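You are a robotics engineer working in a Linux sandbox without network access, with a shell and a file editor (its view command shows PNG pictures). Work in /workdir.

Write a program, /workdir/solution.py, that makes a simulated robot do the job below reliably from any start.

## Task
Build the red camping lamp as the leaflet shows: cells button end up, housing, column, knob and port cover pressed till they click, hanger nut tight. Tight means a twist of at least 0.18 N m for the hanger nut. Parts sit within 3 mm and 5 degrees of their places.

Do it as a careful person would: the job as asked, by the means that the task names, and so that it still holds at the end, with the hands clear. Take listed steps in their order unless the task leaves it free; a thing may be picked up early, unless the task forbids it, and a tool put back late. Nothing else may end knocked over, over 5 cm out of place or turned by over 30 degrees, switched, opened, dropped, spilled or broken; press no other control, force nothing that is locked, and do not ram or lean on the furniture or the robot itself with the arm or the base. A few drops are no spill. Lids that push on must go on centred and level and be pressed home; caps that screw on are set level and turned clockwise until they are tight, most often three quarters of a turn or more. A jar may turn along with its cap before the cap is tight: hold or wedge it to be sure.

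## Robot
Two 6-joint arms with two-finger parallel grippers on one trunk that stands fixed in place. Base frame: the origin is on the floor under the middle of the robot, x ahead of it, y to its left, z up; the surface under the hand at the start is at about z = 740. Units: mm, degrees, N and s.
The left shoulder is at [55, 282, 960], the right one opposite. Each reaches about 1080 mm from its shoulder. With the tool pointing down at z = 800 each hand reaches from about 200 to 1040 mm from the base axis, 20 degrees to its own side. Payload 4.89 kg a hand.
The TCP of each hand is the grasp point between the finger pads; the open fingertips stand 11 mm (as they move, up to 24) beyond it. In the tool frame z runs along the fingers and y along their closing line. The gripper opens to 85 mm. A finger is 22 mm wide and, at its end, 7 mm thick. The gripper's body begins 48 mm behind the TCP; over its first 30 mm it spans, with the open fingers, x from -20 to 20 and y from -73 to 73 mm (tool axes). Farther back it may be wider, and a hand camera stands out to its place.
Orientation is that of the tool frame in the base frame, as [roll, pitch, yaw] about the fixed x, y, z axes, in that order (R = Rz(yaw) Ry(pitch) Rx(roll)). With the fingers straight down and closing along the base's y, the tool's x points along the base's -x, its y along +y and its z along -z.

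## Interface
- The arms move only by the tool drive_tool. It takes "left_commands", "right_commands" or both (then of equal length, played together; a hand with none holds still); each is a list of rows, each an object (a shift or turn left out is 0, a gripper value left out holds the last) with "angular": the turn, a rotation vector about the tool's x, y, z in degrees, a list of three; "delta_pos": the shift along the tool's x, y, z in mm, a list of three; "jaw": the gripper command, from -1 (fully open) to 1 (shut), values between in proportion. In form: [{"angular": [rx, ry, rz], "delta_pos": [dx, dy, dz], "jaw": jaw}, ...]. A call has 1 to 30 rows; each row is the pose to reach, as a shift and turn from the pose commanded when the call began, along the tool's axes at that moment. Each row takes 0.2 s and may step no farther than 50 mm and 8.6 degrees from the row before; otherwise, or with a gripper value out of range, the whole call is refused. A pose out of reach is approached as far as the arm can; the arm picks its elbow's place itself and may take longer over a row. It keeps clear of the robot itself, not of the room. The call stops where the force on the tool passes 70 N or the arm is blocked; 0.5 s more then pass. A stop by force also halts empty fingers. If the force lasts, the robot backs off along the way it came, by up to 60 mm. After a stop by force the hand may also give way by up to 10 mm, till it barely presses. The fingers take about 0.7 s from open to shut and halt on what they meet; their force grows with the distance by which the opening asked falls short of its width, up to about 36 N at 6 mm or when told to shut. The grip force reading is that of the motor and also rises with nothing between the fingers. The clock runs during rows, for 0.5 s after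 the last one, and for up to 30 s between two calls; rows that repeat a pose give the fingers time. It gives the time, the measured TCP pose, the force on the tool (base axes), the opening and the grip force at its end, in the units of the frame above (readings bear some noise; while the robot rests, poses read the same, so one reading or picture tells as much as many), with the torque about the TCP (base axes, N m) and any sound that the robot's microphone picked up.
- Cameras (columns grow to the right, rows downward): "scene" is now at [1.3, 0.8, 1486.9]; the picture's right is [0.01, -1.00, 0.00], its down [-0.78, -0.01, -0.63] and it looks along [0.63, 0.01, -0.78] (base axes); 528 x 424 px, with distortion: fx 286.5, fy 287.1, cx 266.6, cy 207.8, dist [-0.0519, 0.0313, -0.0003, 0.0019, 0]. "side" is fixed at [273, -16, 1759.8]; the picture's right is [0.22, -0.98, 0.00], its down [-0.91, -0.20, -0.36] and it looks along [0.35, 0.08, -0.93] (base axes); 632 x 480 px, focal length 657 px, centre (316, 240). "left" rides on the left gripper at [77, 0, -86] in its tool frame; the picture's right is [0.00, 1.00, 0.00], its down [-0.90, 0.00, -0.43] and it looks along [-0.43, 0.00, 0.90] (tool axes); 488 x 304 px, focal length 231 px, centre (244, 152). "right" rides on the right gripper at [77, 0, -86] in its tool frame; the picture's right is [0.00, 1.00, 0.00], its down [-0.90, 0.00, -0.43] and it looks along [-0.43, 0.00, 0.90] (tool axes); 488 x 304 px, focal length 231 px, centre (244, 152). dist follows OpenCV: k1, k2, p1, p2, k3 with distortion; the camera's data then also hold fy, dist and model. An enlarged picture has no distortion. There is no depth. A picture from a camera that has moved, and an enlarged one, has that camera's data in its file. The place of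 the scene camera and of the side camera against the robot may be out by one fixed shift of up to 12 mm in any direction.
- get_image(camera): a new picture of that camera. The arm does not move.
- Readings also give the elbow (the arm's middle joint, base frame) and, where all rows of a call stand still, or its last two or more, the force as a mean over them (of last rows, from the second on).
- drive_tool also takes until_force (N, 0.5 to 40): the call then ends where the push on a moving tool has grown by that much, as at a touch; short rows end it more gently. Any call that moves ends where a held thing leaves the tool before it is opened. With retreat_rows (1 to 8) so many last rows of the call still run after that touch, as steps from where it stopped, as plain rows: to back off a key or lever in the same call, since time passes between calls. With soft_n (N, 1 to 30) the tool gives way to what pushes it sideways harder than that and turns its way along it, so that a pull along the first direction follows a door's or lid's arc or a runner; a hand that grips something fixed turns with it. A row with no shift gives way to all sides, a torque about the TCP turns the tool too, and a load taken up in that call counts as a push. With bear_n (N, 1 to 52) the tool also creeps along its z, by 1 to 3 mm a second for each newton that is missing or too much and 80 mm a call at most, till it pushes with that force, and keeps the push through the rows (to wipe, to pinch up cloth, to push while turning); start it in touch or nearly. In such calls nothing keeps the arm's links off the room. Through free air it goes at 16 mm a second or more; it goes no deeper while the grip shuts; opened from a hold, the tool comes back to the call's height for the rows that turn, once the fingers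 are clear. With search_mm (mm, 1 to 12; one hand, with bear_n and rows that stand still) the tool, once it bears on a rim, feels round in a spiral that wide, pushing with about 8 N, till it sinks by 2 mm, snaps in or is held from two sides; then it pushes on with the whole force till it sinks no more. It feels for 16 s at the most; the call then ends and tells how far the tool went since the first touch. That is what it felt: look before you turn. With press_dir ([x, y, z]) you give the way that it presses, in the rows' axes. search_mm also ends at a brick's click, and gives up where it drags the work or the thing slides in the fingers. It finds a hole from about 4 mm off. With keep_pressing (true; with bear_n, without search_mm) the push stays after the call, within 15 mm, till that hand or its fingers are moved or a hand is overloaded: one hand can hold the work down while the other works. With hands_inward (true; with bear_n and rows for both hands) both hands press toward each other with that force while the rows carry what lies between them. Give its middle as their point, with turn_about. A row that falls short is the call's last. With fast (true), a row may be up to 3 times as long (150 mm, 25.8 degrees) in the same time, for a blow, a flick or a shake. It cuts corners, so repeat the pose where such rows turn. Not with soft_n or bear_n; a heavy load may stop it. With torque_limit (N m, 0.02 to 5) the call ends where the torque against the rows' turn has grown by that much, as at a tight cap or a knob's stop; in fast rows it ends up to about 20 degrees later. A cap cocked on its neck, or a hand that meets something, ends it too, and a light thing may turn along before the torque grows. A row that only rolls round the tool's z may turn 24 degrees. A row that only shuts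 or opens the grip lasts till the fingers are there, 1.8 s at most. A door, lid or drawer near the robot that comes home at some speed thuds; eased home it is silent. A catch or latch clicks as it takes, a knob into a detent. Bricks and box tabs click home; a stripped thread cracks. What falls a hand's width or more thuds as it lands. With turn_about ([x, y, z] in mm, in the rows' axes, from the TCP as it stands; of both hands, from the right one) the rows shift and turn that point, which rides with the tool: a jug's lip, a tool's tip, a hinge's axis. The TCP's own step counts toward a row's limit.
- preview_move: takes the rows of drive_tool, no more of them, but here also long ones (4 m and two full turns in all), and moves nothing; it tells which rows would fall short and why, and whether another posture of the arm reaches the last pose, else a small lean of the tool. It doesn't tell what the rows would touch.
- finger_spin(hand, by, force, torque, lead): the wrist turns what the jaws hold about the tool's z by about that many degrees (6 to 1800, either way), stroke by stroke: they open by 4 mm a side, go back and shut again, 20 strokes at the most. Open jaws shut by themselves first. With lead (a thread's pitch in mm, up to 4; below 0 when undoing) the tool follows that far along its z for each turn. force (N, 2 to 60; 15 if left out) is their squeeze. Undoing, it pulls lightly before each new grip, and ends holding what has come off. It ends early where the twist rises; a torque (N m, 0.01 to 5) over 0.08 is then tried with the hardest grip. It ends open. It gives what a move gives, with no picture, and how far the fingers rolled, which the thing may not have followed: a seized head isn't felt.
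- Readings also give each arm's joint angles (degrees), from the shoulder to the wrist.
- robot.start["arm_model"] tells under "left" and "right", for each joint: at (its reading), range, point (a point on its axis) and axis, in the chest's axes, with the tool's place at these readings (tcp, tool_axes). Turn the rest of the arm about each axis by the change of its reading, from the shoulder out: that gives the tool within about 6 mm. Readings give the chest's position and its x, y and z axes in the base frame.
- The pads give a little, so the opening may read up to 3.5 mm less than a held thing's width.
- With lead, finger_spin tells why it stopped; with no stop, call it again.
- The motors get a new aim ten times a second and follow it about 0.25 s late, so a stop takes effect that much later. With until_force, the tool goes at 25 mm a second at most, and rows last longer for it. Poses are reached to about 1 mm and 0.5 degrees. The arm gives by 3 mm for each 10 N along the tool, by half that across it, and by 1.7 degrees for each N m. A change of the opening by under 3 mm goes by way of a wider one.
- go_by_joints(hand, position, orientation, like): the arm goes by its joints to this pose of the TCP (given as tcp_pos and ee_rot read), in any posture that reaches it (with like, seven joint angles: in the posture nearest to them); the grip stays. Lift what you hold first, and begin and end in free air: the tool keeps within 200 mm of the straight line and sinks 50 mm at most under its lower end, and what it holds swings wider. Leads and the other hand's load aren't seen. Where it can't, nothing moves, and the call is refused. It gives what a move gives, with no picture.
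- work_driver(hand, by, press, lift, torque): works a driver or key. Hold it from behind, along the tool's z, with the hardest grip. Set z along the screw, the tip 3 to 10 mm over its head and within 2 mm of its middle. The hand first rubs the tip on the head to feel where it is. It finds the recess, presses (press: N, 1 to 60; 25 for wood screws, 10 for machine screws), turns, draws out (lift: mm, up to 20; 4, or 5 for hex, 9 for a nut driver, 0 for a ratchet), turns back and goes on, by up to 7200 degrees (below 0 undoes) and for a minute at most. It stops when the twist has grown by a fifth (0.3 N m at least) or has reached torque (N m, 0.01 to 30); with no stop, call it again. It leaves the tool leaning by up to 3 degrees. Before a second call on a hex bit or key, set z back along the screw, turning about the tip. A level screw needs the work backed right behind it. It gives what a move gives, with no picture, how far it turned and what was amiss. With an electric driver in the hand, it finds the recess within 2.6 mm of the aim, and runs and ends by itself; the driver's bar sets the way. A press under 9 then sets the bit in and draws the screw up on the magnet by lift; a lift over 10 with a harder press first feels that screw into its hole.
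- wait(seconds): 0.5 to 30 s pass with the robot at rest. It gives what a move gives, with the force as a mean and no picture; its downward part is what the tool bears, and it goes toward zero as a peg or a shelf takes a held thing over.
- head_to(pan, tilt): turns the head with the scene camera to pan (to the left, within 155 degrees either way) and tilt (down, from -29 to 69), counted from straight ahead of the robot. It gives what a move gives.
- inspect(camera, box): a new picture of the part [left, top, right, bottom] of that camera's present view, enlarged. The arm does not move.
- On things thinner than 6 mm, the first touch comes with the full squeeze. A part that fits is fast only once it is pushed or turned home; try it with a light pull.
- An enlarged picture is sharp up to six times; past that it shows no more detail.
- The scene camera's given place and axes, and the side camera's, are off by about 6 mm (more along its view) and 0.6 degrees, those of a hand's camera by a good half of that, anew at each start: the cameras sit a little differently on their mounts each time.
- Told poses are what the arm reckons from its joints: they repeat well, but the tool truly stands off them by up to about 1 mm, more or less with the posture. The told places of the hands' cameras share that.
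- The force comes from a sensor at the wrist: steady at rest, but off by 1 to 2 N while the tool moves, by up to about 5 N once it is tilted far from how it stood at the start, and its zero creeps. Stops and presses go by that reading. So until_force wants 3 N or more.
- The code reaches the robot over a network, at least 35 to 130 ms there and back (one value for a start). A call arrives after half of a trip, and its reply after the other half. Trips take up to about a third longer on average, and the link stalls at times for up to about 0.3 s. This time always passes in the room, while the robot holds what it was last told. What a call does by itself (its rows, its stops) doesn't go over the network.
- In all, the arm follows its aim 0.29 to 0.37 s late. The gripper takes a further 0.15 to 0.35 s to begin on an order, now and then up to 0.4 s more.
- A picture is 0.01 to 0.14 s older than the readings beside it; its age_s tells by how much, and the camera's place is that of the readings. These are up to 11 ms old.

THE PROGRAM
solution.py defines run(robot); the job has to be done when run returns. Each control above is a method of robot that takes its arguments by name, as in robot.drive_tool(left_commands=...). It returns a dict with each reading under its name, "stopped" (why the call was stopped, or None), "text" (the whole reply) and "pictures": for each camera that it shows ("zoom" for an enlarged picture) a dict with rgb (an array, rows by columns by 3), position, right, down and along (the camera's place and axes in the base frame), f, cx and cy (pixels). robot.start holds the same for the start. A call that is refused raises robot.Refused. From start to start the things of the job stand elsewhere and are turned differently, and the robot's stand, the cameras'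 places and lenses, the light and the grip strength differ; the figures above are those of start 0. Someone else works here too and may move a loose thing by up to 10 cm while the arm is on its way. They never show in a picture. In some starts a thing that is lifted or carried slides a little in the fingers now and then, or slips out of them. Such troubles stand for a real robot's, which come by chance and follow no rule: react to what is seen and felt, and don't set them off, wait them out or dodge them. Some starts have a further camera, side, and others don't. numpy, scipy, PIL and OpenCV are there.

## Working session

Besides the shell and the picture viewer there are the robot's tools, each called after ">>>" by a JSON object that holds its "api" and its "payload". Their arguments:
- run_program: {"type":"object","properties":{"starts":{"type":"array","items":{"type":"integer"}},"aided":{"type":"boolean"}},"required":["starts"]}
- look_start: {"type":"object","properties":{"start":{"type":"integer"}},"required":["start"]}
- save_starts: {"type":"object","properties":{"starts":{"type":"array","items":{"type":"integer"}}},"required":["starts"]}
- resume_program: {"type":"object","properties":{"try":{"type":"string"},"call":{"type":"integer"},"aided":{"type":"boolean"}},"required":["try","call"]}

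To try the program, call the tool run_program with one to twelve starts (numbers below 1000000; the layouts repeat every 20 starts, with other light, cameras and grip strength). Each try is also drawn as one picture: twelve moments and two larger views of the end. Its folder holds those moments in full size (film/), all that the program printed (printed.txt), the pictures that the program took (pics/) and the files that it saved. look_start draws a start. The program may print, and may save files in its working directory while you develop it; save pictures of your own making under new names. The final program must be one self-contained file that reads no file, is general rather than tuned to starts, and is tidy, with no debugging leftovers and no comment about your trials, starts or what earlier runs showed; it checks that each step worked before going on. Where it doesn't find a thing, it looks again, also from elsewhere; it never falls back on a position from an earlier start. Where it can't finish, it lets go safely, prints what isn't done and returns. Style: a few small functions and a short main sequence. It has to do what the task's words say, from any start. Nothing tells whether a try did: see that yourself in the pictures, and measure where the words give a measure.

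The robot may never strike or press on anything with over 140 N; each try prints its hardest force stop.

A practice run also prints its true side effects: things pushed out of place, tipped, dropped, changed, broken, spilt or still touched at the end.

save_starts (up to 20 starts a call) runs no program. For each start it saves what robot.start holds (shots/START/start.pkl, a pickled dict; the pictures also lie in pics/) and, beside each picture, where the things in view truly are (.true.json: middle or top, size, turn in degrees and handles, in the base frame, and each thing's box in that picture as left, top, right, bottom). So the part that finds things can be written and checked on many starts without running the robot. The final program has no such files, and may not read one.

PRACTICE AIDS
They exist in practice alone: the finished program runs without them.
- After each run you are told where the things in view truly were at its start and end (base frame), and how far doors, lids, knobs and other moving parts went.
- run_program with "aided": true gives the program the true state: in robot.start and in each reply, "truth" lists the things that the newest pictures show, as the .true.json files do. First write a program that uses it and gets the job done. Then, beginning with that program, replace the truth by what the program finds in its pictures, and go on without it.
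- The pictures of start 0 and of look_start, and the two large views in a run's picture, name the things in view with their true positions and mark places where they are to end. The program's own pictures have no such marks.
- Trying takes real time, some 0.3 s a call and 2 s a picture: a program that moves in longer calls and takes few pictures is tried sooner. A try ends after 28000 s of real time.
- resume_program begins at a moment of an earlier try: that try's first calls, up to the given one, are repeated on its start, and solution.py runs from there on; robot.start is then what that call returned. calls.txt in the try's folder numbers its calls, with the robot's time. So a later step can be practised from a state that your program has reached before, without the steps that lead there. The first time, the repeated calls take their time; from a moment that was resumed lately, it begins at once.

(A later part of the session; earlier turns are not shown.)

```bash
cd /workdir && for r in 036_start141 036_start148 036_start149; do echo == $r; grep -B3 -A12 ">>> Mishap" runs/$r/log.txt | grep -v "move {} .*err\|check_lamp\|recognise base" | sed -E 's/survey leafl.*/survey/; s/  */ /g' | cut -c1-170; done
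```

```text
== 036_start141
 65.9 l move {'until_force': 4} [544.9 341.6 811.6] err [-0.3 -0.1 -0.1] roll 7 F [-0.3 -0.2 0.1] Mz 0.01 w 27.2 
 67.4 l set_opening {} [544.9 341.6 811.7] roll 7 F [ 0.3 -0.3 0.4] Mz 0.02 w 18.0 
 70.3 l set_opening {} [545.1 341.6 836.4] roll 7 F [ 0.1 0. -0.4] Mz -0.03 w 26.8 
 70.3 >>> Mishap: the first cell slipped out.
 100.6 survey
 116.6 fit find_on_lamp change [ 0.13 -0.24 2.71] [-0.8 0.9 0.1] share 0.17 -137
 116.6 plan first cell left None w 18.3 d 16.3 lean 0 cost -0.9 at [544. 341. 772.]
 125.0 recognise first cell [545.44 341.87 739.92] [ 0. -0. 0.] off [ 1.5 0.5 -0.1] 0.83 184
 129.2 l move {'until_force': 4} [545.6 341.4 811.7] err [ 0.2 -0.5 0. ] roll 6 F [ 0. -0.3 0.5] Mz 0.01 w 27.2 
 130.5 l set_opening {} [545.6 341.4 811.8] roll 6 F [-0.1 -0.7 0.5] Mz 0.0 w 18.0 
--
 431.1 r set_opening {} [ 677.5 -446. 813.8] roll 0 F [0.8 0.4 0.4] Mz 0.0 w 51.2 
 437.9 r set_opening {} [ 685.5 -104.2 1020. ] roll -4 F [-0.5 -1. 0.1] Mz 0.0 w 60.8 
 437.9 >>> Mishap: the diffuser slipped out.
 472.1 survey
 481.2 fit find_on_lamp change [-3.03 -0.78 4.29] [-1.5 3.7 1. ] share 0.23 -105
 481.2 plan diffuser right None w 51.9 d 22.0 lean 0 cost -1.3 at [ 445. -443. 777.]
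 488.5 recognise diffuser [ 405.19 -477.28 767.52] [47.7 95.4 95.4] off [-40.2 -34.6 27.5] 0.99 196
 488.5 plan diffuser right hand_over w 51.9 d 17.4 lean 0 cost -0.8 at [ 435. -455. 768.]
 493.6 recognise diffuser [ 464.88 -433.52 767.06] [ 82.9 -41.4 -41.4] off [59.7 43.8 -0.5] 0.85 227
 493.6 plan diffuser right hand_over w 51.9 d 17.4 lean 0 cost -1.0 at [ 435. -456. 767.]
 496.9 recognise diffuser [ 464.82 -433.47 767.23] [ 82.9 -41.4 -41.4] off [-0.1 0.1 0.2] 0.85 228
 502.3 r move {'until_force': 4} [ 434.9 -455.8 775. ] err [-0.3 -0.1 -0.4] roll -63 F [ 0.6 0. -0.6] Mz 0.0 w 61.2 
== 036_start148
 124.1 l set_opening {} [884.6 284.6 766.5] roll 30 F [-0.2 -0.7 1.6] Mz 0.04 w 30.0 
 129.6 l set_opening {} [778.6 329.2 903. ] roll 24 F [-0.4 -0.2 1.3] Mz 0.03 w 38.8 
 129.6 >>> Mishap: the board slipped out.
 161.7 survey
 180.5 fit find_on_lamp change [0.67 0.02 0.61] [-0.2 0.3 -1.3] share 0.18 -192
 180.5 plan board left set_down w 30.0 d 6.4 lean 0 cost 0.4 at [860. 283. 746.]
 188.9 recognise board [868.39 254.43 740.89] [-83.3 -13.2 14.6] off [-0. -2.3 -0. ] 0.95 408
 194.2 l move {'until_force': 4} [853.3 302.9 764.5] err [0.6 0.1 0.2] roll 73 F [ 0.1 -1.2 1.5] Mz 0.02 w 38.8 
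 195.6 l set_opening {} [853.3 302.9 764.6] roll 73 F [ 0.2 -1. 1.6] Mz 0.03 w 30.0 
 202.2 fit check_hold change [0.04 0.08 1.51] [ 0.1 -1.3 -0.6] share 0.77 314
 202.2 fit check_hold change [ 0.68 -0.06 0.97] [ 1.3 -0.8 -0.8] share 0.89 453
 204.7 l move {'until_force': 4} [437.9 145. 764.6] err [ 0.5 0. 34. ] roll -7 F [ 0.9 -0.7 1.2] Mz 0.02 w 30.0 stopped in row 9 (left hand): the force on the tool change
--
 403.9 l move {'until_force': 4} [669.2 -7.3 766.7] err [ 0.3 -0.6 -0.4] roll 35 F [ 0.6 -0.5 1.6] Mz 0.02 w 44.8 
 406.1 l set_opening {} [669.2 -7.3 766.8] roll 35 F [ 0.5 -0.9 1.5] Mz 0.01 w 0.0 
 407.6 l set_opening {} [669.2 -7.3 766.8] roll 35 F [ 0.7 -0.6 1.6] Mz 0.02 w 45.6 
 407.6 >>> Mishap: the fingers missed the ring.
 441.3 survey
 457.0 plan ring right None w 36.0 d 8.0 lean 0 cost 2.0 at [741. -5. 746.]
 468.2 recognise ring [740.72 -4.76 740.57] [ 0. -0. 0.] off [-0.8 -0.2 0.6] 0.84 277
 472.4 r move {'until_force': 4} [740.9 -4.8 767.3] err [ 0.2 -0. 0.2] roll -8 F [0.5 0.2 0.1] Mz 0.01 w 44.8 
 474.5 r set_opening {} [740.8 -4.8 767.4] roll -8 F [ 0.4 -0.3 -0.1] Mz 0.0 w 36.0 
 479.3 fit check_hold change [0.25 0.13 0.53] [ 0.3 -0.2 0. ] share 0.87 352
 479.3 fit check_hold change [-0.15 -0.15 0.9 ] [ 2. -2.3 0.7] share 0.55 44
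 483.0 lined up ring gap 98.8 err [ 0.07 -0.25] hold [-0.22 0.02 26.3 ] [-46.5 173.5 -0.4] lamp [537.16 3.82 740.93] [ 0. -0. -171.9]
== 036_start149
 443.2 r set_opening {} [ 844.5 -287.3 766.4] roll 2 F [ 0.1 0.2 -0.1] Mz 0.0 w 27.7 
 448.3 r set_opening {} [ 840.2 -283.1 973.2] roll 0 F [ 1. 0.4 -0.2] Mz 0.0 w 36.7 
 448.3 >>> Mishap: the nut slipped out.
 483.0 survey
 494.1 fit find_on_lamp change [-0.98 -0.99 1.32] [ 3.2 -0.4 10.4] share 0.08 -356
 494.1 fit find_on_lamp change [-0.49 -0.48 1.66] [1.8 0.5 1.6] share 0.09 -352
 494.1 fit find_on_lamp change [0.42 0.75 1.73] [-1. 1.8 -3.2] share 0.09 -353
 494.1 fit find_on_lamp change [1.02 0.71 0.41] [-1.9 0.6 -2. ] share 0.03 -401
 494.1 fit find_on_lamp change [-0.04 -0.19 0.79] [0.1 0.8 2.6] share 0.05 -396
 494.1 fit find_on_lamp change [-0.73 -0.36 -1.97] [-0.5 0.8 5.9] share 0.11 -358
 494.1 fit find_on_lamp change [-0.69 0.2 -1.59] [-1.4 0.1 -0.3] share 0.09 -371
```

```bash
cd /workdir && grep -H -B7 -A4 "pressed housing gap -6.9\|pressed nut gap 2.9\|pressed board gap 1.9" runs/03[56]_*/log.txt | sed -E 's/runs.//; s/.log.txt.//; s/  */ /g; s/stopped in row ([0-9]*) \([a-z]* hand\): the force on the tool changed.*/touch/' | cut -c1-200
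```

```text
036_start140 468.9 r set_opening {} [439.9 -79.6 766.3] roll 19 F [ 0.1 0.2 -0.2] Mz -0.01 w 27.6 
036_start140 479.4 fit check_hold change [0.04 0.1 0.65] [ 0.1 -0.3 0.1] share 0.79 218
036_start140 479.4 fit check_hold change [0.11 0.18 0.8 ] [ 0.2 -0.2 0. ] share 0.81 219
036_start140 479.4 fit check_lamp change [-0.28 -0.11 -0.9 ] [-0. 0. 0.1] share 0.79 419
036_start140 483.4 lined up nut gap 6.6 err [0.51 0.24] hold [ 0.22 0.08 25.44] [-109.5 -142.5 0.3] lamp [640.23 -0.17 741.25] [ -0. -0. -151.6]
036_start140 484.6 r move {'until_force': 4} [656.6 8.5 948.6] err [ 0.1 -0.2 11.1] roll -168 F [0.1 0.2 1.4] Mz -0.01 w 27.6 touch
036_start140 486.6 r press {'bear_n': 10} [656.9 8.8 948.4] roll -168 F [-0.6 -0.1 10.1] Mz -0.02 w 27.6 
036_start140 486.6 pressed nut gap 2.9
036_start140 491.4 r move {'bear_n': 8, 'torque_limit': 0.1} [656.2 9. 945. ] err [-0.9 0.3 -3.4] roll -11 F [-0.7 2.4 7.8] Mz 0.02 w 27.6 
036_start140 496.2 r move {'bear_n': 8, 'torque_limit': 0.1} [655.7 8.8 944.5] err [-1.2 0.1 -3.9] roll 146 F [-0.7 -0.2 8.2] Mz 0.02 w 27.6 
036_start140 497.8 r move {'bear_n': 8, 'torque_limit': 0.1} [655.6 9.1 944.6] err [-1.3 0.3 -3.8] roll 162 F [-0.9 0.1 8. ] Mz 0.02 w 27.6 
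036_start140 499.8 r set_opening {} [655.5 9.1 944.6] roll 162 F [ 0.4 0.2 -0.3] Mz -0.01 w 47.1 
--
036_start141 219.8 fit check_lamp change [ 0.12 0. -0.51] [0. 0. 0.1] share 0.74 509
036_start141 221.4 fit check_hold change [ 0.19 0.42 -2.14] [0.1 0.6 0. ] share 0.79 362
036_start141 221.4 fit check_hold change [ 1.58 0.38 -4.58] [ 0. -0.5 0.3] share 0.78 356
036_start141 221.4 fit check_lamp change [ 0.02 -0.01 -0.08] [-0. 0. -0.] share 0.81 358
036_start141 225.1 lined up board gap 18.5 err [-0.57 0.64] hold [-2.95 0. 64.54] [ 126.9 -127. -0.6] lamp [682.62 -23.88 740.68] [ -0. 0. -92.5]
036_start141 226.2 r move {'until_force': 4} [664.9 -4.6 831.4] err [ 0.1 -0.2 24.7] roll 27 F [ 0.2 -0.2 0.4] Mz -0.01 w 30.0 touch
036_start141 228.1 r press {'bear_n': 10} [664.9 -4.5 816.6] roll 27 F [-3. -2.8 14.5] Mz -0.02 w 30.0 
036_start141 228.1 pressed board gap 1.9
036_start141 229.9 r set_opening {} [664.9 -4.6 816.7] roll 27 F [ 1. -0.8 0.6] Mz 0.0 w 39.6 
036_start141 231.2 r move {} [665.2 -4.7 848.1] err [ 0.3 -0.1 -6.8] roll 27 F [ 1.1 0.1 -0.6] Mz 0.0 w 39.6 
036_start141 231.2 fit mount change [1.45 0.11 0.33] [-0.1 -2.8 0. ] share 0.87 356
036_start141 231.2 plan port cover left None w 12.0 d 7.0 lean 0 cost 0.2 at [794. 181. 748.]
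--
036_start149 239.6 fit check_lamp change [ 0. -0.05 -0.3 ] [-0. 0. 0.] share 0.72 463
036_start149 241.0 fit check_hold change [-0.24 -0.13 -0.19] [-0. 0.5 -0.1] share 0.79 218
036_start149 241.0 fit check_hold change [-0.26 -0.17 -0.21] [-0.1 0.6 -0.3] share 0.78 212
036_start149 241.0 fit check_lamp change [0. 0. 0.01] [ 0. 0. -0.] share 0.78 498
036_start149 244.7 lined up housing gap 51.1 err [0.26 0.44] hold [ 0.32 -0.47 61.74] [ -23.4 -178.1 -0.6] lamp [574.76 31.69 739.81] [ -0. -0. -142.1]
036_start149 248.6 l move {'until_force': 4} [589. 42.7 821.1] err [-0.2 -0.5 1.2] roll 28 F [-1.1 -1. -1.5] Mz -0.03 w 57.7 heard: snap | touch
036_start149 250.5 l press {'bear_n': 10} [589. 42.8 821. ] roll 28 F [-2.7 1.3 8.9] Mz -0.07 w 57.7 
036_start149 250.5 pressed housing gap -6.9
036_start149 252.2 l set_opening {} [589. 42.9 821. ] roll 28 F [ 0.1 -0.4 0.8] Mz -0.01 w 67.1 
036_start149 253.7 l move {} [588.8 42.6 862.9] err [-0.2 -0.3 -4.6] roll 28 F [ 0. -0.8 0.3] Mz -0.01 w 67.1 
036_start149 253.7 fit mount change [-0.17 0.29 0.29] [ 0.3 0.2 -0.4] share 0.75 205
036_start149 253.7 plan column right None w 17.9 d 27.0 lean 0 cost -0.2 at [ 607. -117. 799.]
```

>>> {"api": "run_program", "payload": {"starts": [153,154,155,156,157,158,173,174,178,165]}}

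```text
start 153: the program ran to its end; ended at 664 s after 379 calls; force stops 0; side effects: none; picture: runs/037_start153/film.png
truly, at the start (base frame, mm): lamp base middle [509.0, 17.0, 758.0], turned -177.0 degrees; green cell middle [618.0, 393.0, 773.0], turned 15.0 degrees; green cell middle [612.0, 35.0, 773.0], turned -130.0 degrees; circuit board middle [606.0, 306.0, 744.0], turned 80.0 degrees; cooling ring middle [702.0, -226.0, 746.0], turned -1.0 degrees; reflector cone middle [536.0, -184.0, 749.0], turned 53.0 degrees; white diffuser middle [691.0, -157.0, 777.0], turned 169.0 degrees; red hood middle [497.0, -102.0, 746.0], turned 176.0 degrees; red housing middle [666.0, 507.0, 772.0], turned 114.0 degrees; yellow knob middle [676.0, 185.0, 748.0], turned 138.0 degrees; port cover middle [620.0, 162.0, 746.0], turned 85.0 degrees; light column middle [610.0, -100.0, 799.0], turned -76.0 degrees; hanger nut middle [411.0, -333.0, 759.0], turned -98.0 degrees; cell stand middle [565.0, 193.0, 751.0], turned -104.0 degrees; column stand middle [610.0, -100.0, 748.0], turned -76.0 degrees
truly, at the end (base frame, mm): lamp base middle [512.0, 18.0, 758.0], turned -177.0 degrees; green cell middle [517.0, 11.0, 779.0], turned 3.0 degrees; green cell middle [542.0, 13.0, 779.0], turned -127.0 degrees; circuit board middle [529.0, 34.0, 778.0], turned 3.0 degrees; cooling ring middle [529.0, 19.0, 832.0], turned -54.0 degrees; reflector cone middle [529.0, 19.0, 848.0], turned 145.0 degrees; white diffuser middle [530.0, 19.0, 863.0], turned -173.0 degrees; red hood middle [530.0, 19.0, 907.0], turned 179.0 degrees; red housing middle [529.0, 19.0, 799.0], turned 102.0 degrees; yellow knob middle [470.0, 36.0, 774.0], turned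 127.0 degrees; port cover middle [473.0, -4.0, 768.0], turned -177.0 degrees; light column middle [529.0, 19.0, 870.0], turned -73.0 degrees; hanger nut middle [529.0, 19.0, 932.0], turned 95.0 degrees; cell stand middle [565.0, 193.0, 751.0], turned -104.0 degrees
The lamp is built.

start 154: the program ran to its end; ended at 736 s after 404 calls; force stops 0; side effects: none; picture: runs/037_start154/film.png
truly, at the start (base frame, mm): lamp base middle [716.0, 41.0, 758.0], turned -124.0 degrees; green cell middle [641.0, 291.0, 773.0], turned 36.0 degrees; green cell middle [734.0, 250.0, 773.0], turned 101.0 degrees; circuit board middle [856.0, 137.0, 744.0], turned 178.0 degrees; cooling ring middle [865.0, -82.0, 746.0], turned 100.0 degrees; reflector cone middle [545.0, -189.0, 749.0], turned -78.0 degrees; white diffuser middle [837.0, -349.0, 777.0], turned 79.0 degrees; red hood middle [723.0, -202.0, 746.0], turned 53.0 degrees; red housing middle [758.0, 415.0, 772.0], turned 70.0 degrees; yellow knob middle [611.0, 7.0, 748.0], turned -36.0 degrees; port cover middle [659.0, -118.0, 748.0], turned 7.0 degrees; light column middle [726.0, -86.0, 799.0], turned -76.0 degrees; hanger nut middle [607.0, -105.0, 759.0], turned -155.0 degrees; cell stand middle [630.0, 239.0, 751.0], turned -60.0 degrees; column stand middle [726.0, -86.0, 748.0], turned -76.0 degrees
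truly, at the end (base frame, mm): lamp base middle [716.0, 42.0, 758.0], turned -125.0 degrees; green cell middle [739.0, 62.0, 779.0], turned 17.0 degrees; green cell middle [725.0, 43.0, 779.0], turned 155.0 degrees; circuit board middle [715.0, 64.0, 778.0], turned 55.0 degrees; cooling ring middle [726.0, 56.0, 832.0], turned 107.0 degrees; reflector cone middle [726.0, 56.0, 848.0], turned -49.0 degrees; white diffuser middle [726.0, 57.0, 863.0], turned 104.0 degrees; red hood middle [726.0, 56.0, 907.0], turned 78.0 degrees; red housing middle [726.0, 56.0, 799.0], turned 20.0 degrees; yellow knob middle [677.0, 21.0, 774.0], turned -56.0 degrees; port cover middle [712.0, -2.0, 774.0], turned 55.0 degrees; light column middle [726.0, 56.0, 870.0], turned -66.0 degrees; hanger nut middle [726.0, 56.0, 932.0], turned -6.0 degrees; cell stand middle [630.0, 239.0, 751.0], turned -60.0 degrees
Mishap: the fingers missed the cone.
The lamp is built.

start 155: the program ran to its end; ended at 604 s after 356 calls; force stops 0; side effects: none; picture: runs/037_start155/film.png
truly, at the start (base frame, mm): lamp base middle [631.0, 52.0, 758.0], turned 66.0 degrees; green cell middle [864.0, 327.0, 773.0], turned -89.0 degrees; green cell middle [662.0, 196.0, 773.0], turned -168.0 degrees; circuit board middle [478.0, 2.0, 744.0], turned 114.0 degrees; cooling ring middle [763.0, -28.0, 746.0], turned 113.0 degrees; reflector cone middle [504.0, -233.0, 749.0], turned -58.0 degrees; white diffuser middle [584.0, -338.0, 777.0], turned 140.0 degrees; red hood middle [729.0, -417.0, 746.0], turned -167.0 degrees; red housing middle [578.0, 431.0, 772.0], turned 176.0 degrees; yellow knob middle [686.0, 309.0, 748.0], turned 56.0 degrees; port cover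 middle [756.0, -82.0, 748.0], turned -108.0 degrees; light column middle [646.0, -162.0, 799.0], turned -87.0 degrees; hanger nut middle [593.0, -95.0, 759.0], turned -136.0 degrees; cell stand middle [605.0, 245.0, 751.0], turned -90.0 degrees; column stand middle [646.0, -162.0, 748.0], turned -87.0 degrees
truly, at the end (base frame, mm): lamp base middle [632.0, 53.0, 758.0], turned 67.0 degrees; green cell middle [614.0, 27.0, 779.0], turned -98.0 degrees; green cell middle [624.0, 50.0, 779.0], turned -86.0 degrees; circuit board middle [638.0, 31.0, 778.0], turned -113.0 degrees; cooling ring middle [625.0, 36.0, 832.0], turned 125.0 degrees; reflector cone middle [625.0, 36.0, 848.0], turned -35.0 degrees; white diffuser middle [625.0, 36.0, 863.0], turned 178.0 degrees; red hood middle [626.0, 36.0, 907.0], turned -129.0 degrees; red housing middle [625.0, 36.0, 799.0], turned 138.0 degrees; yellow knob middle [666.0, 82.0, 774.0], turned 93.0 degrees; port cover middle [629.0, 97.0, 768.0], turned -113.0 degrees; light column middle [625.0, 36.0, 870.0], turned -80.0 degrees; hanger nut middle [625.0, 36.0, 932.0], turned 66.0 degrees; cell stand middle [605.0, 245.0, 751.0], turned -90.0 degrees; column stand middle [646.0, -162.0, 748.0], turned -87.0 degrees
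The lamp is built.

start 156: the program ran to its end; ended at 807 s after 444 calls; force stops 0; side effects: none; picture: runs/037_start156/film.png
truly, at the start (base frame, mm): lamp base middle [737.0, 26.0, 758.0], turned -96.0 degrees; green cell middle [867.0, 260.0, 773.0], turned 115.0 degrees; green cell middle [855.0, 83.0, 773.0], turned 142.0 degrees; circuit board middle [858.0, 174.0, 744.0], turned 165.0 degrees; cooling ring middle [926.0, -41.0, 746.0], turned 75.0 degrees; reflector cone middle [881.0, -174.0, 749.0], turned -66.0 degrees; white diffuser middle [686.0, -441.0, 777.0], turned -23.0 degrees; red hood middle [889.0, -374.0, 746.0], turned 152.0 degrees; red housing middle [889.0, 469.0, 772.0], turned 134.0 degrees; yellow knob middle [635.0, -40.0, 748.0], turned 66.0 degrees; port cover middle [893.0, 30.0, 748.0], turned 102.0 degrees; light column middle [854.0, -41.0, 799.0], turned -67.0 degrees; hanger nut middle [756.0, -313.0, 759.0], turned -43.0 degrees; cell stand middle [805.0, 245.0, 751.0], turned -90.0 degrees
truly, at the end (base frame, mm): lamp base middle [738.0, 29.0, 758.0], turned -98.0 degrees; green cell middle [749.0, 57.0, 779.0], turned 93.0 degrees; green cell middle [745.0, 33.0, 779.0], turned 58.0 degrees; circuit board middle [725.0, 49.0, 778.0], turned 82.0 degrees; cooling ring middle [741.0, 46.0, 832.0], turned 112.0 degrees; reflector cone middle [741.0, 46.0, 848.0], turned -58.0 degrees; white diffuser middle [741.0, 47.0, 863.0], turned 70.0 degrees; red hood middle [741.0, 46.0, 907.0], turned 174.0 degrees; red housing middle [740.0, 46.0, 799.0], turned 96.0 degrees; yellow knob middle [712.0, -8.0, 774.0], turned 88.0 degrees; port cover middle [752.0, -14.0, 768.0], turned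 82.0 degrees; light column middle [740.0, 46.0, 870.0], turned -60.0 degrees; hanger nut middle [740.0, 46.0, 932.0], turned 83.0 degrees
Mishap: the diffuser is not where it was.
The lamp is built.

start 157: the program ran to its end; ended at 686 s after 374 calls; force stops 0; side effects: none; picture: runs/037_start157/film.png
truly, at the start (base frame, mm): lamp base middle [525.0, -21.0, 758.0], turned -53.0 degrees; green cell middle [543.0, 370.0, 773.0], turned -170.0 degrees; green cell middle [573.0, 111.0, 773.0], turned 41.0 degrees; circuit board middle [508.0, 108.0, 744.0], turned -12.0 degrees; cooling ring middle [749.0, -431.0, 746.0], turned 37.0 degrees; reflector cone middle [518.0, -292.0, 749.0], turned 137.0 degrees; white diffuser middle [572.0, -386.0, 777.0], turned 174.0 degrees; red hood middle [702.0, -26.0, 746.0], turned 45.0 degrees; red housing middle [744.0, 270.0, 772.0], turned 134.0 degrees; yellow knob middle [681.0, 99.0, 748.0], turned -172.0 degrees; port cover middle [710.0, 59.0, 748.0], turned 167.0 degrees; light column middle [581.0, -147.0, 799.0], turned -98.0 degrees; hanger nut middle [644.0, -255.0, 759.0], turned 154.0 degrees; cell stand middle [655.0, 245.0, 751.0], turned -90.0 degrees; column stand middle [581.0, -147.0, 748.0], turned -98.0 degrees
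truly, at the end (base frame, mm): lamp base middle [529.0, -18.0, 758.0], turned -51.0 degrees; green cell middle [515.0, 10.0, 779.0], turned 153.0 degrees; green cell middle [531.0, -10.0, 779.0], turned 20.0 degrees; circuit board middle [506.0, -13.0, 778.0], turned 129.0 degrees; cooling ring middle [518.0, -3.0, 832.0], turned 70.0 degrees; reflector cone middle [517.0, -4.0, 848.0], turned 176.0 degrees; white diffuser middle [517.0, -4.0, 863.0], turned -146.0 degrees; red hood middle [517.0, -4.0, 907.0], turned 53.0 degrees; red housing middle [517.0, -4.0, 799.0], turned 83.0 degrees; yellow knob middle [538.0, -62.0, 774.0], turned 107.0 degrees; port cover middle [569.0, -37.0, 768.0], turned 129.0 degrees; light column middle [517.0, -4.0, 870.0], turned -89.0 degrees; hanger nut middle [517.0, -4.0, 932.0], turned -37.0 degrees; cell stand middle [655.0, 245.0, 751.0], turned -90.0 degrees; column stand middle [581.0, -147.0, 748.0], turned -98.0 degrees
The lamp is built.

start 158: the program ran to its end; ended at 704 s after 383 calls; force stops 0; side effects: none; picture: runs/037_start158/film.png
truly, at the start (base frame, mm): lamp base middle [805.0, -127.0, 758.0], turned -178.0 degrees; green cell middle [551.0, 315.0, 773.0], turned -9.0 degrees; green cell middle [853.0, 100.0, 773.0], turned -13.0 degrees; circuit board middle [782.0, 232.0, 744.0], turned -18.0 degrees; cooling ring middle [766.0, -282.0, 746.0], turned -88.0 degrees; reflector cone middle [617.0, -194.0, 749.0], turned 107.0 degrees; white diffuser middle [700.0, 3.0, 777.0], turned -60.0 degrees; red hood middle [794.0, 41.0, 746.0], turned -7.0 degrees; red housing middle [538.0, 386.0, 772.0], turned -56.0 degrees; yellow knob middle [775.0, 407.0, 748.0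], turned 129.0 degrees; port cover middle [830.0, 212.0, 748.0], turned -174.0 degrees; light column middle [591.0, -27.0, 799.0], turned -129.0 degrees; hanger nut middle [528.0, -144.0, 759.0], turned -51.0 degrees; cell stand middle [705.0, 245.0, 751.0], turned -90.0 degrees; column stand middle [591.0, -27.0, 748.0], turned -129.0 degrees
truly, at the end (base frame, mm): lamp base middle [806.0, -125.0, 758.0], turned -180.0 degrees; green cell middle [837.0, -132.0, 779.0], turned -54.0 degrees; green cell middle [812.0, -132.0, 779.0], turned -43.0 degrees; circuit board middle [824.0, -111.0, 778.0], turned 0.0 degrees; cooling ring middle [824.0, -125.0, 832.0], turned -72.0 degrees; reflector cone middle [824.0, -126.0, 848.0], turned 104.0 degrees; white diffuser middle [824.0, -125.0, 863.0], turned -73.0 degrees; red hood middle [824.0, -125.0, 907.0], turned -22.0 degrees; red housing middle [824.0, -125.0, 799.0], turned -146.0 degrees; yellow knob middle [766.0, -105.0, 774.0], turned 69.0 degrees; port cover middle [766.0, -145.0, 768.0], turned 180.0 degrees; light column middle [824.0, -125.0, 870.0], turned -143.0 degrees; hanger nut middle [824.0, -125.0, 932.0], turned 88.0 degrees; cell stand middle [705.0, 245.0, 751.0], turned -90.0 degrees
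The lamp is built.

start 173: the program ran to its end; ended at 796 s after 452 calls; force stops 0; side effects: none; picture: runs/037_start173/film.png
truly, at the start (base frame, mm): lamp base middle [509.0, 17.0, 758.0], turned -177.0 degrees; green cell middle [618.0, 393.0, 773.0], turned 15.0 degrees; green cell middle [612.0, 35.0, 773.0], turned -130.0 degrees; circuit board middle [606.0, 306.0, 744.0], turned 80.0 degrees; cooling ring middle [702.0, -226.0, 746.0], turned -1.0 degrees; reflector cone middle [536.0, -184.0, 749.0], turned 53.0 degrees; white diffuser middle [691.0, -157.0, 777.0], turned 169.0 degrees; red hood middle [497.0, -102.0, 746.0], turned 176.0 degrees; red housing middle [666.0, 507.0, 772.0], turned 114.0 degrees; yellow knob middle [676.0, 185.0, 748.0], turned 138.0 degrees; port cover middle [620.0, 162.0, 746.0], turned 85.0 degrees; light column middle [610.0, -100.0, 799.0], turned -76.0 degrees; hanger nut middle [411.0, -333.0, 759.0], turned -98.0 degrees; cell stand middle [565.0, 193.0, 751.0], turned -104.0 degrees; column stand middle [610.0, -100.0, 748.0], turned -76.0 degrees
truly, at the end (base frame, mm): lamp base middle [512.0, 18.0, 758.0], turned -176.0 degrees; green cell middle [543.0, 13.0, 779.0], turned -12.0 degrees; green cell middle [517.0, 12.0, 779.0], turned -96.0 degrees; circuit board middle [529.0, 34.0, 778.0], turned 4.0 degrees; cooling ring middle [529.0, 19.0, 832.0], turned 93.0 degrees; reflector cone middle [529.0, 19.0, 848.0], turned 139.0 degrees; white diffuser middle [530.0, 19.0, 863.0], turned -177.0 degrees; red hood middle [530.0, 20.0, 907.0], turned -165.0 degrees; red housing middle [529.0, 19.0, 799.0], turned 120.0 degrees; yellow knob middle [470.0, 35.0,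 774.0], turned 112.0 degrees; port cover middle [473.0, -4.0, 768.0], turned -176.0 degrees; light column middle [529.0, 19.0, 870.0], turned -70.0 degrees; hanger nut middle [529.0, 19.0, 932.0], turned 106.0 degrees; cell stand middle [565.0, 193.0, 751.0], turned -104.0 degrees
Mishap: the housing is not where it was.
Mishap: the diffuser slipped out.
The lamp is built.

start 174: the program ran to its end; ended at 702 s after 373 calls; force stops 0; side effects: none; picture: runs/037_start174/film.png
truly, at the start (base frame, mm): lamp base middle [716.0, 41.0, 758.0], turned -124.0 degrees; green cell middle [641.0, 291.0, 773.0], turned 36.0 degrees; green cell middle [734.0, 250.0, 773.0], turned 101.0 degrees; circuit board middle [856.0, 137.0, 744.0], turned 178.0 degrees; cooling ring middle [865.0, -81.0, 746.0], turned 100.0 degrees; reflector cone middle [545.0, -188.0, 749.0], turned -78.0 degrees; white diffuser middle [837.0, -349.0, 777.0], turned 79.0 degrees; red hood middle [723.0, -202.0, 746.0], turned 53.0 degrees; red housing middle [757.0, 415.0, 772.0], turned 70.0 degrees; yellow knob middle [611.0, 7.0, 748.0], turned -36.0 degrees; port cover middle [659.0, -118.0, 748.0], turned 7.0 degrees; light column middle [726.0, -85.0, 799.0], turned -76.0 degrees; hanger nut middle [607.0, -104.0, 759.0], turned -155.0 degrees; cell stand middle [630.0, 240.0, 751.0], turned -60.0 degrees; column stand middle [726.0, -85.0, 748.0], turned -76.0 degrees
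truly, at the end (base frame, mm): lamp base middle [717.0, 42.0, 758.0], turned -126.0 degrees; green cell middle [740.0, 63.0, 779.0], turned 16.0 degrees; green cell middle [725.0, 42.0, 779.0], turned 155.0 degrees; circuit board middle [716.0, 65.0, 778.0], turned 54.0 degrees; cooling ring middle [728.0, 56.0, 832.0], turned 130.0 degrees; reflector cone middle [728.0, 56.0, 848.0], turned -50.0 degrees; white diffuser middle [728.0, 56.0, 863.0], turned 104.0 degrees; red hood middle [728.0, 57.0, 907.0], turned 70.0 degrees; red housing middle [727.0, 56.0, 799.0], turned 34.0 degrees; yellow knob middle [677.0, 21.0, 774.0], turned -57.0 degrees; port cover middle [710.0, -2.0, 768.0], turned -125.0 degrees; light column middle [727.0, 56.0, 870.0], turned -67.0 degrees; hanger nut middle [727.0, 56.0, 932.0], turned 53.0 degrees; cell stand middle [630.0, 240.0, 751.0], turned -60.0 degrees
The lamp is built.

start 178: the program ran to its end; ended at 716 s after 412 calls; force stops 0; side effects: none; picture: runs/037_start178/film.png
truly, at the start (base frame, mm): lamp base middle [805.0, -127.0, 758.0], turned -178.0 degrees; green cell middle [551.0, 315.0, 773.0], turned -9.0 degrees; green cell middle [853.0, 100.0, 773.0], turned -13.0 degrees; circuit board middle [782.0, 232.0, 744.0], turned -18.0 degrees; cooling ring middle [766.0, -282.0, 746.0], turned -88.0 degrees; reflector cone middle [617.0, -194.0, 749.0], turned 107.0 degrees; white diffuser middle [700.0, 3.0, 777.0], turned -60.0 degrees; red hood middle [794.0, 41.0, 746.0], turned -7.0 degrees; red housing middle [538.0, 386.0, 772.0], turned -56.0 degrees; yellow knob middle [775.0, 407.0, 748.0], turned 129.0 degrees; port cover middle [830.0, 212.0, 748.0], turned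 -174.0 degrees; light column middle [591.0, -27.0, 799.0], turned -129.0 degrees; hanger nut middle [528.0, -144.0, 759.0], turned -51.0 degrees; column stand middle [591.0, -27.0, 748.0], turned -129.0 degrees; cell stand middle [705.0, 245.0, 751.0], turned -90.0 degrees
truly, at the end (base frame, mm): lamp base middle [806.0, -126.0, 758.0], turned -179.0 degrees; green cell middle [837.0, -132.0, 779.0], turned -52.0 degrees; green cell middle [812.0, -132.0, 779.0], turned -72.0 degrees; circuit board middle [825.0, -112.0, 778.0], turned 1.0 degrees; cooling ring middle [825.0, -125.0, 832.0], turned -71.0 degrees; reflector cone middle [825.0, -125.0, 848.0], turned 105.0 degrees; white diffuser middle [825.0, -125.0, 863.0], turned -76.0 degrees; red hood middle [825.0, -125.0, 907.0], turned -21.0 degrees; red housing middle [824.0, -126.0, 799.0], turned -145.0 degrees; yellow knob middle [766.0, -107.0, 774.0], turned 71.0 degrees; port cover middle [767.0, -147.0, 768.0], turned -179.0 degrees; light column middle [824.0, -126.0, 870.0], turned -142.0 degrees; hanger nut middle [824.0, -126.0, 932.0], turned 79.0 degrees; cell stand middle [705.0, 245.0, 751.0], turned -90.0 degrees
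Mishap: the diffuser is not where it was.
The lamp is built.

start 165: the program ran to its end; ended at 725 s after 389 calls; force stops 0; side effects: none; picture: runs/037_start165/film.png
truly, at the start (base frame, mm): lamp base middle [562.0, -237.0, 758.0], turned 154.0 degrees; green cell middle [579.0, 359.0, 773.0], turned -82.0 degrees; green cell middle [673.0, 148.0, 773.0], turned -44.0 degrees; circuit board middle [762.0, -5.0, 744.0], turned 12.0 degrees; cooling ring middle [678.0, -57.0, 746.0], turned 124.0 degrees; reflector cone middle [473.0, 47.0, 749.0], turned 169.0 degrees; white diffuser middle [645.0, -454.0, 777.0], turned 177.0 degrees; red hood middle [566.0, -123.0, 746.0], turned -100.0 degrees; red housing middle [480.0, 386.0, 772.0], turned -146.0 degrees; yellow knob middle [677.0, 41.0, 748.0], turned -114.0 degrees; port cover middle [674.0, -135.0, 748.0], turned 131.0 degrees; light column middle [597.0, 7.0, 799.0], turned -57.0 degrees; hanger nut middle [579.0, -405.0, 759.0], turned 112.0 degrees; column stand middle [597.0, 7.0, 748.0], turned -57.0 degrees; cell stand middle [605.0, 245.0, 751.0], turned -90.0 degrees; leaflet middle [909.0, -27.0, 873.0], turned -91.0 degrees
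truly, at the end (base frame, mm): lamp base middle [564.0, -236.0, 758.0], turned 154.0 degrees; green cell middle [589.0, -256.0, 779.0], turned -123.0 degrees; green cell middle [566.0, -245.0, 779.0], turned -55.0 degrees; circuit board middle [587.0, -231.0, 778.0], turned -26.0 degrees; cooling ring middle [581.0, -244.0, 832.0], turned 104.0 degrees; reflector cone middle [580.0, -245.0, 848.0], turned 153.0 degrees; white diffuser middle [580.0, -245.0, 863.0], turned -103.0 degrees; red hood middle [580.0, -245.0, 907.0], turned -141.0 degrees; red housing middle [580.0, -244.0, 799.0], turned -172.0 degrees; yellow knob middle [537.0, -201.0, 774.0], turned -156.0 degrees; port cover middle [520.0, -237.0, 768.0], turned 154.0 degrees; light column middle [580.0, -244.0, 870.0], turned -68.0 degrees; hanger nut middle [580.0, -244.0, 932.0], turned -105.0 degrees; cell stand middle [605.0, 245.0, 751.0], turned -90.0 degrees
The lamp is built.
```

```bash
cd /workdir; ls runs | tail -30; cat mk.sh; wc -l src/*
```

```text
032_start207
032_start219
033_start206
033_start207
034_start207
034_start212
035_start84
035_start86
035_start87
035_start91
035_start92
035_start99
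036_start140
036_start141
036_start142
036_start143
036_start145
036_start148
036_start149
036_start150
037_start153
037_start154
037_start155
037_start156
037_start157
037_start158
037_start165
037_start173
037_start174
037_start178
#!/bin/bash
# mk.sh final | mk.sh [experiment.py key=value ...]
if [ "$1" = final ]; then cat src/[a-g]_*.py > solution.py; else
f=${1:-/dev/null}; shift
cat src/[a-g]_*.py src/x_dev.py $f > solution.py
for kv in "$@"; do sed -i "s/__${kv%%=*}__/${kv#*=}/g" solution.py; done; fi
python3 -c "import solution"
  169 src/a_geo.py
  103 src/b_parts.py
  289 src/c_see.py
  216 src/d_hand.py
  112 src/e_bench.py
  392 src/f_steps.py
   96 src/g_main.py
   77 src/x_dev.py
 1454 total
```

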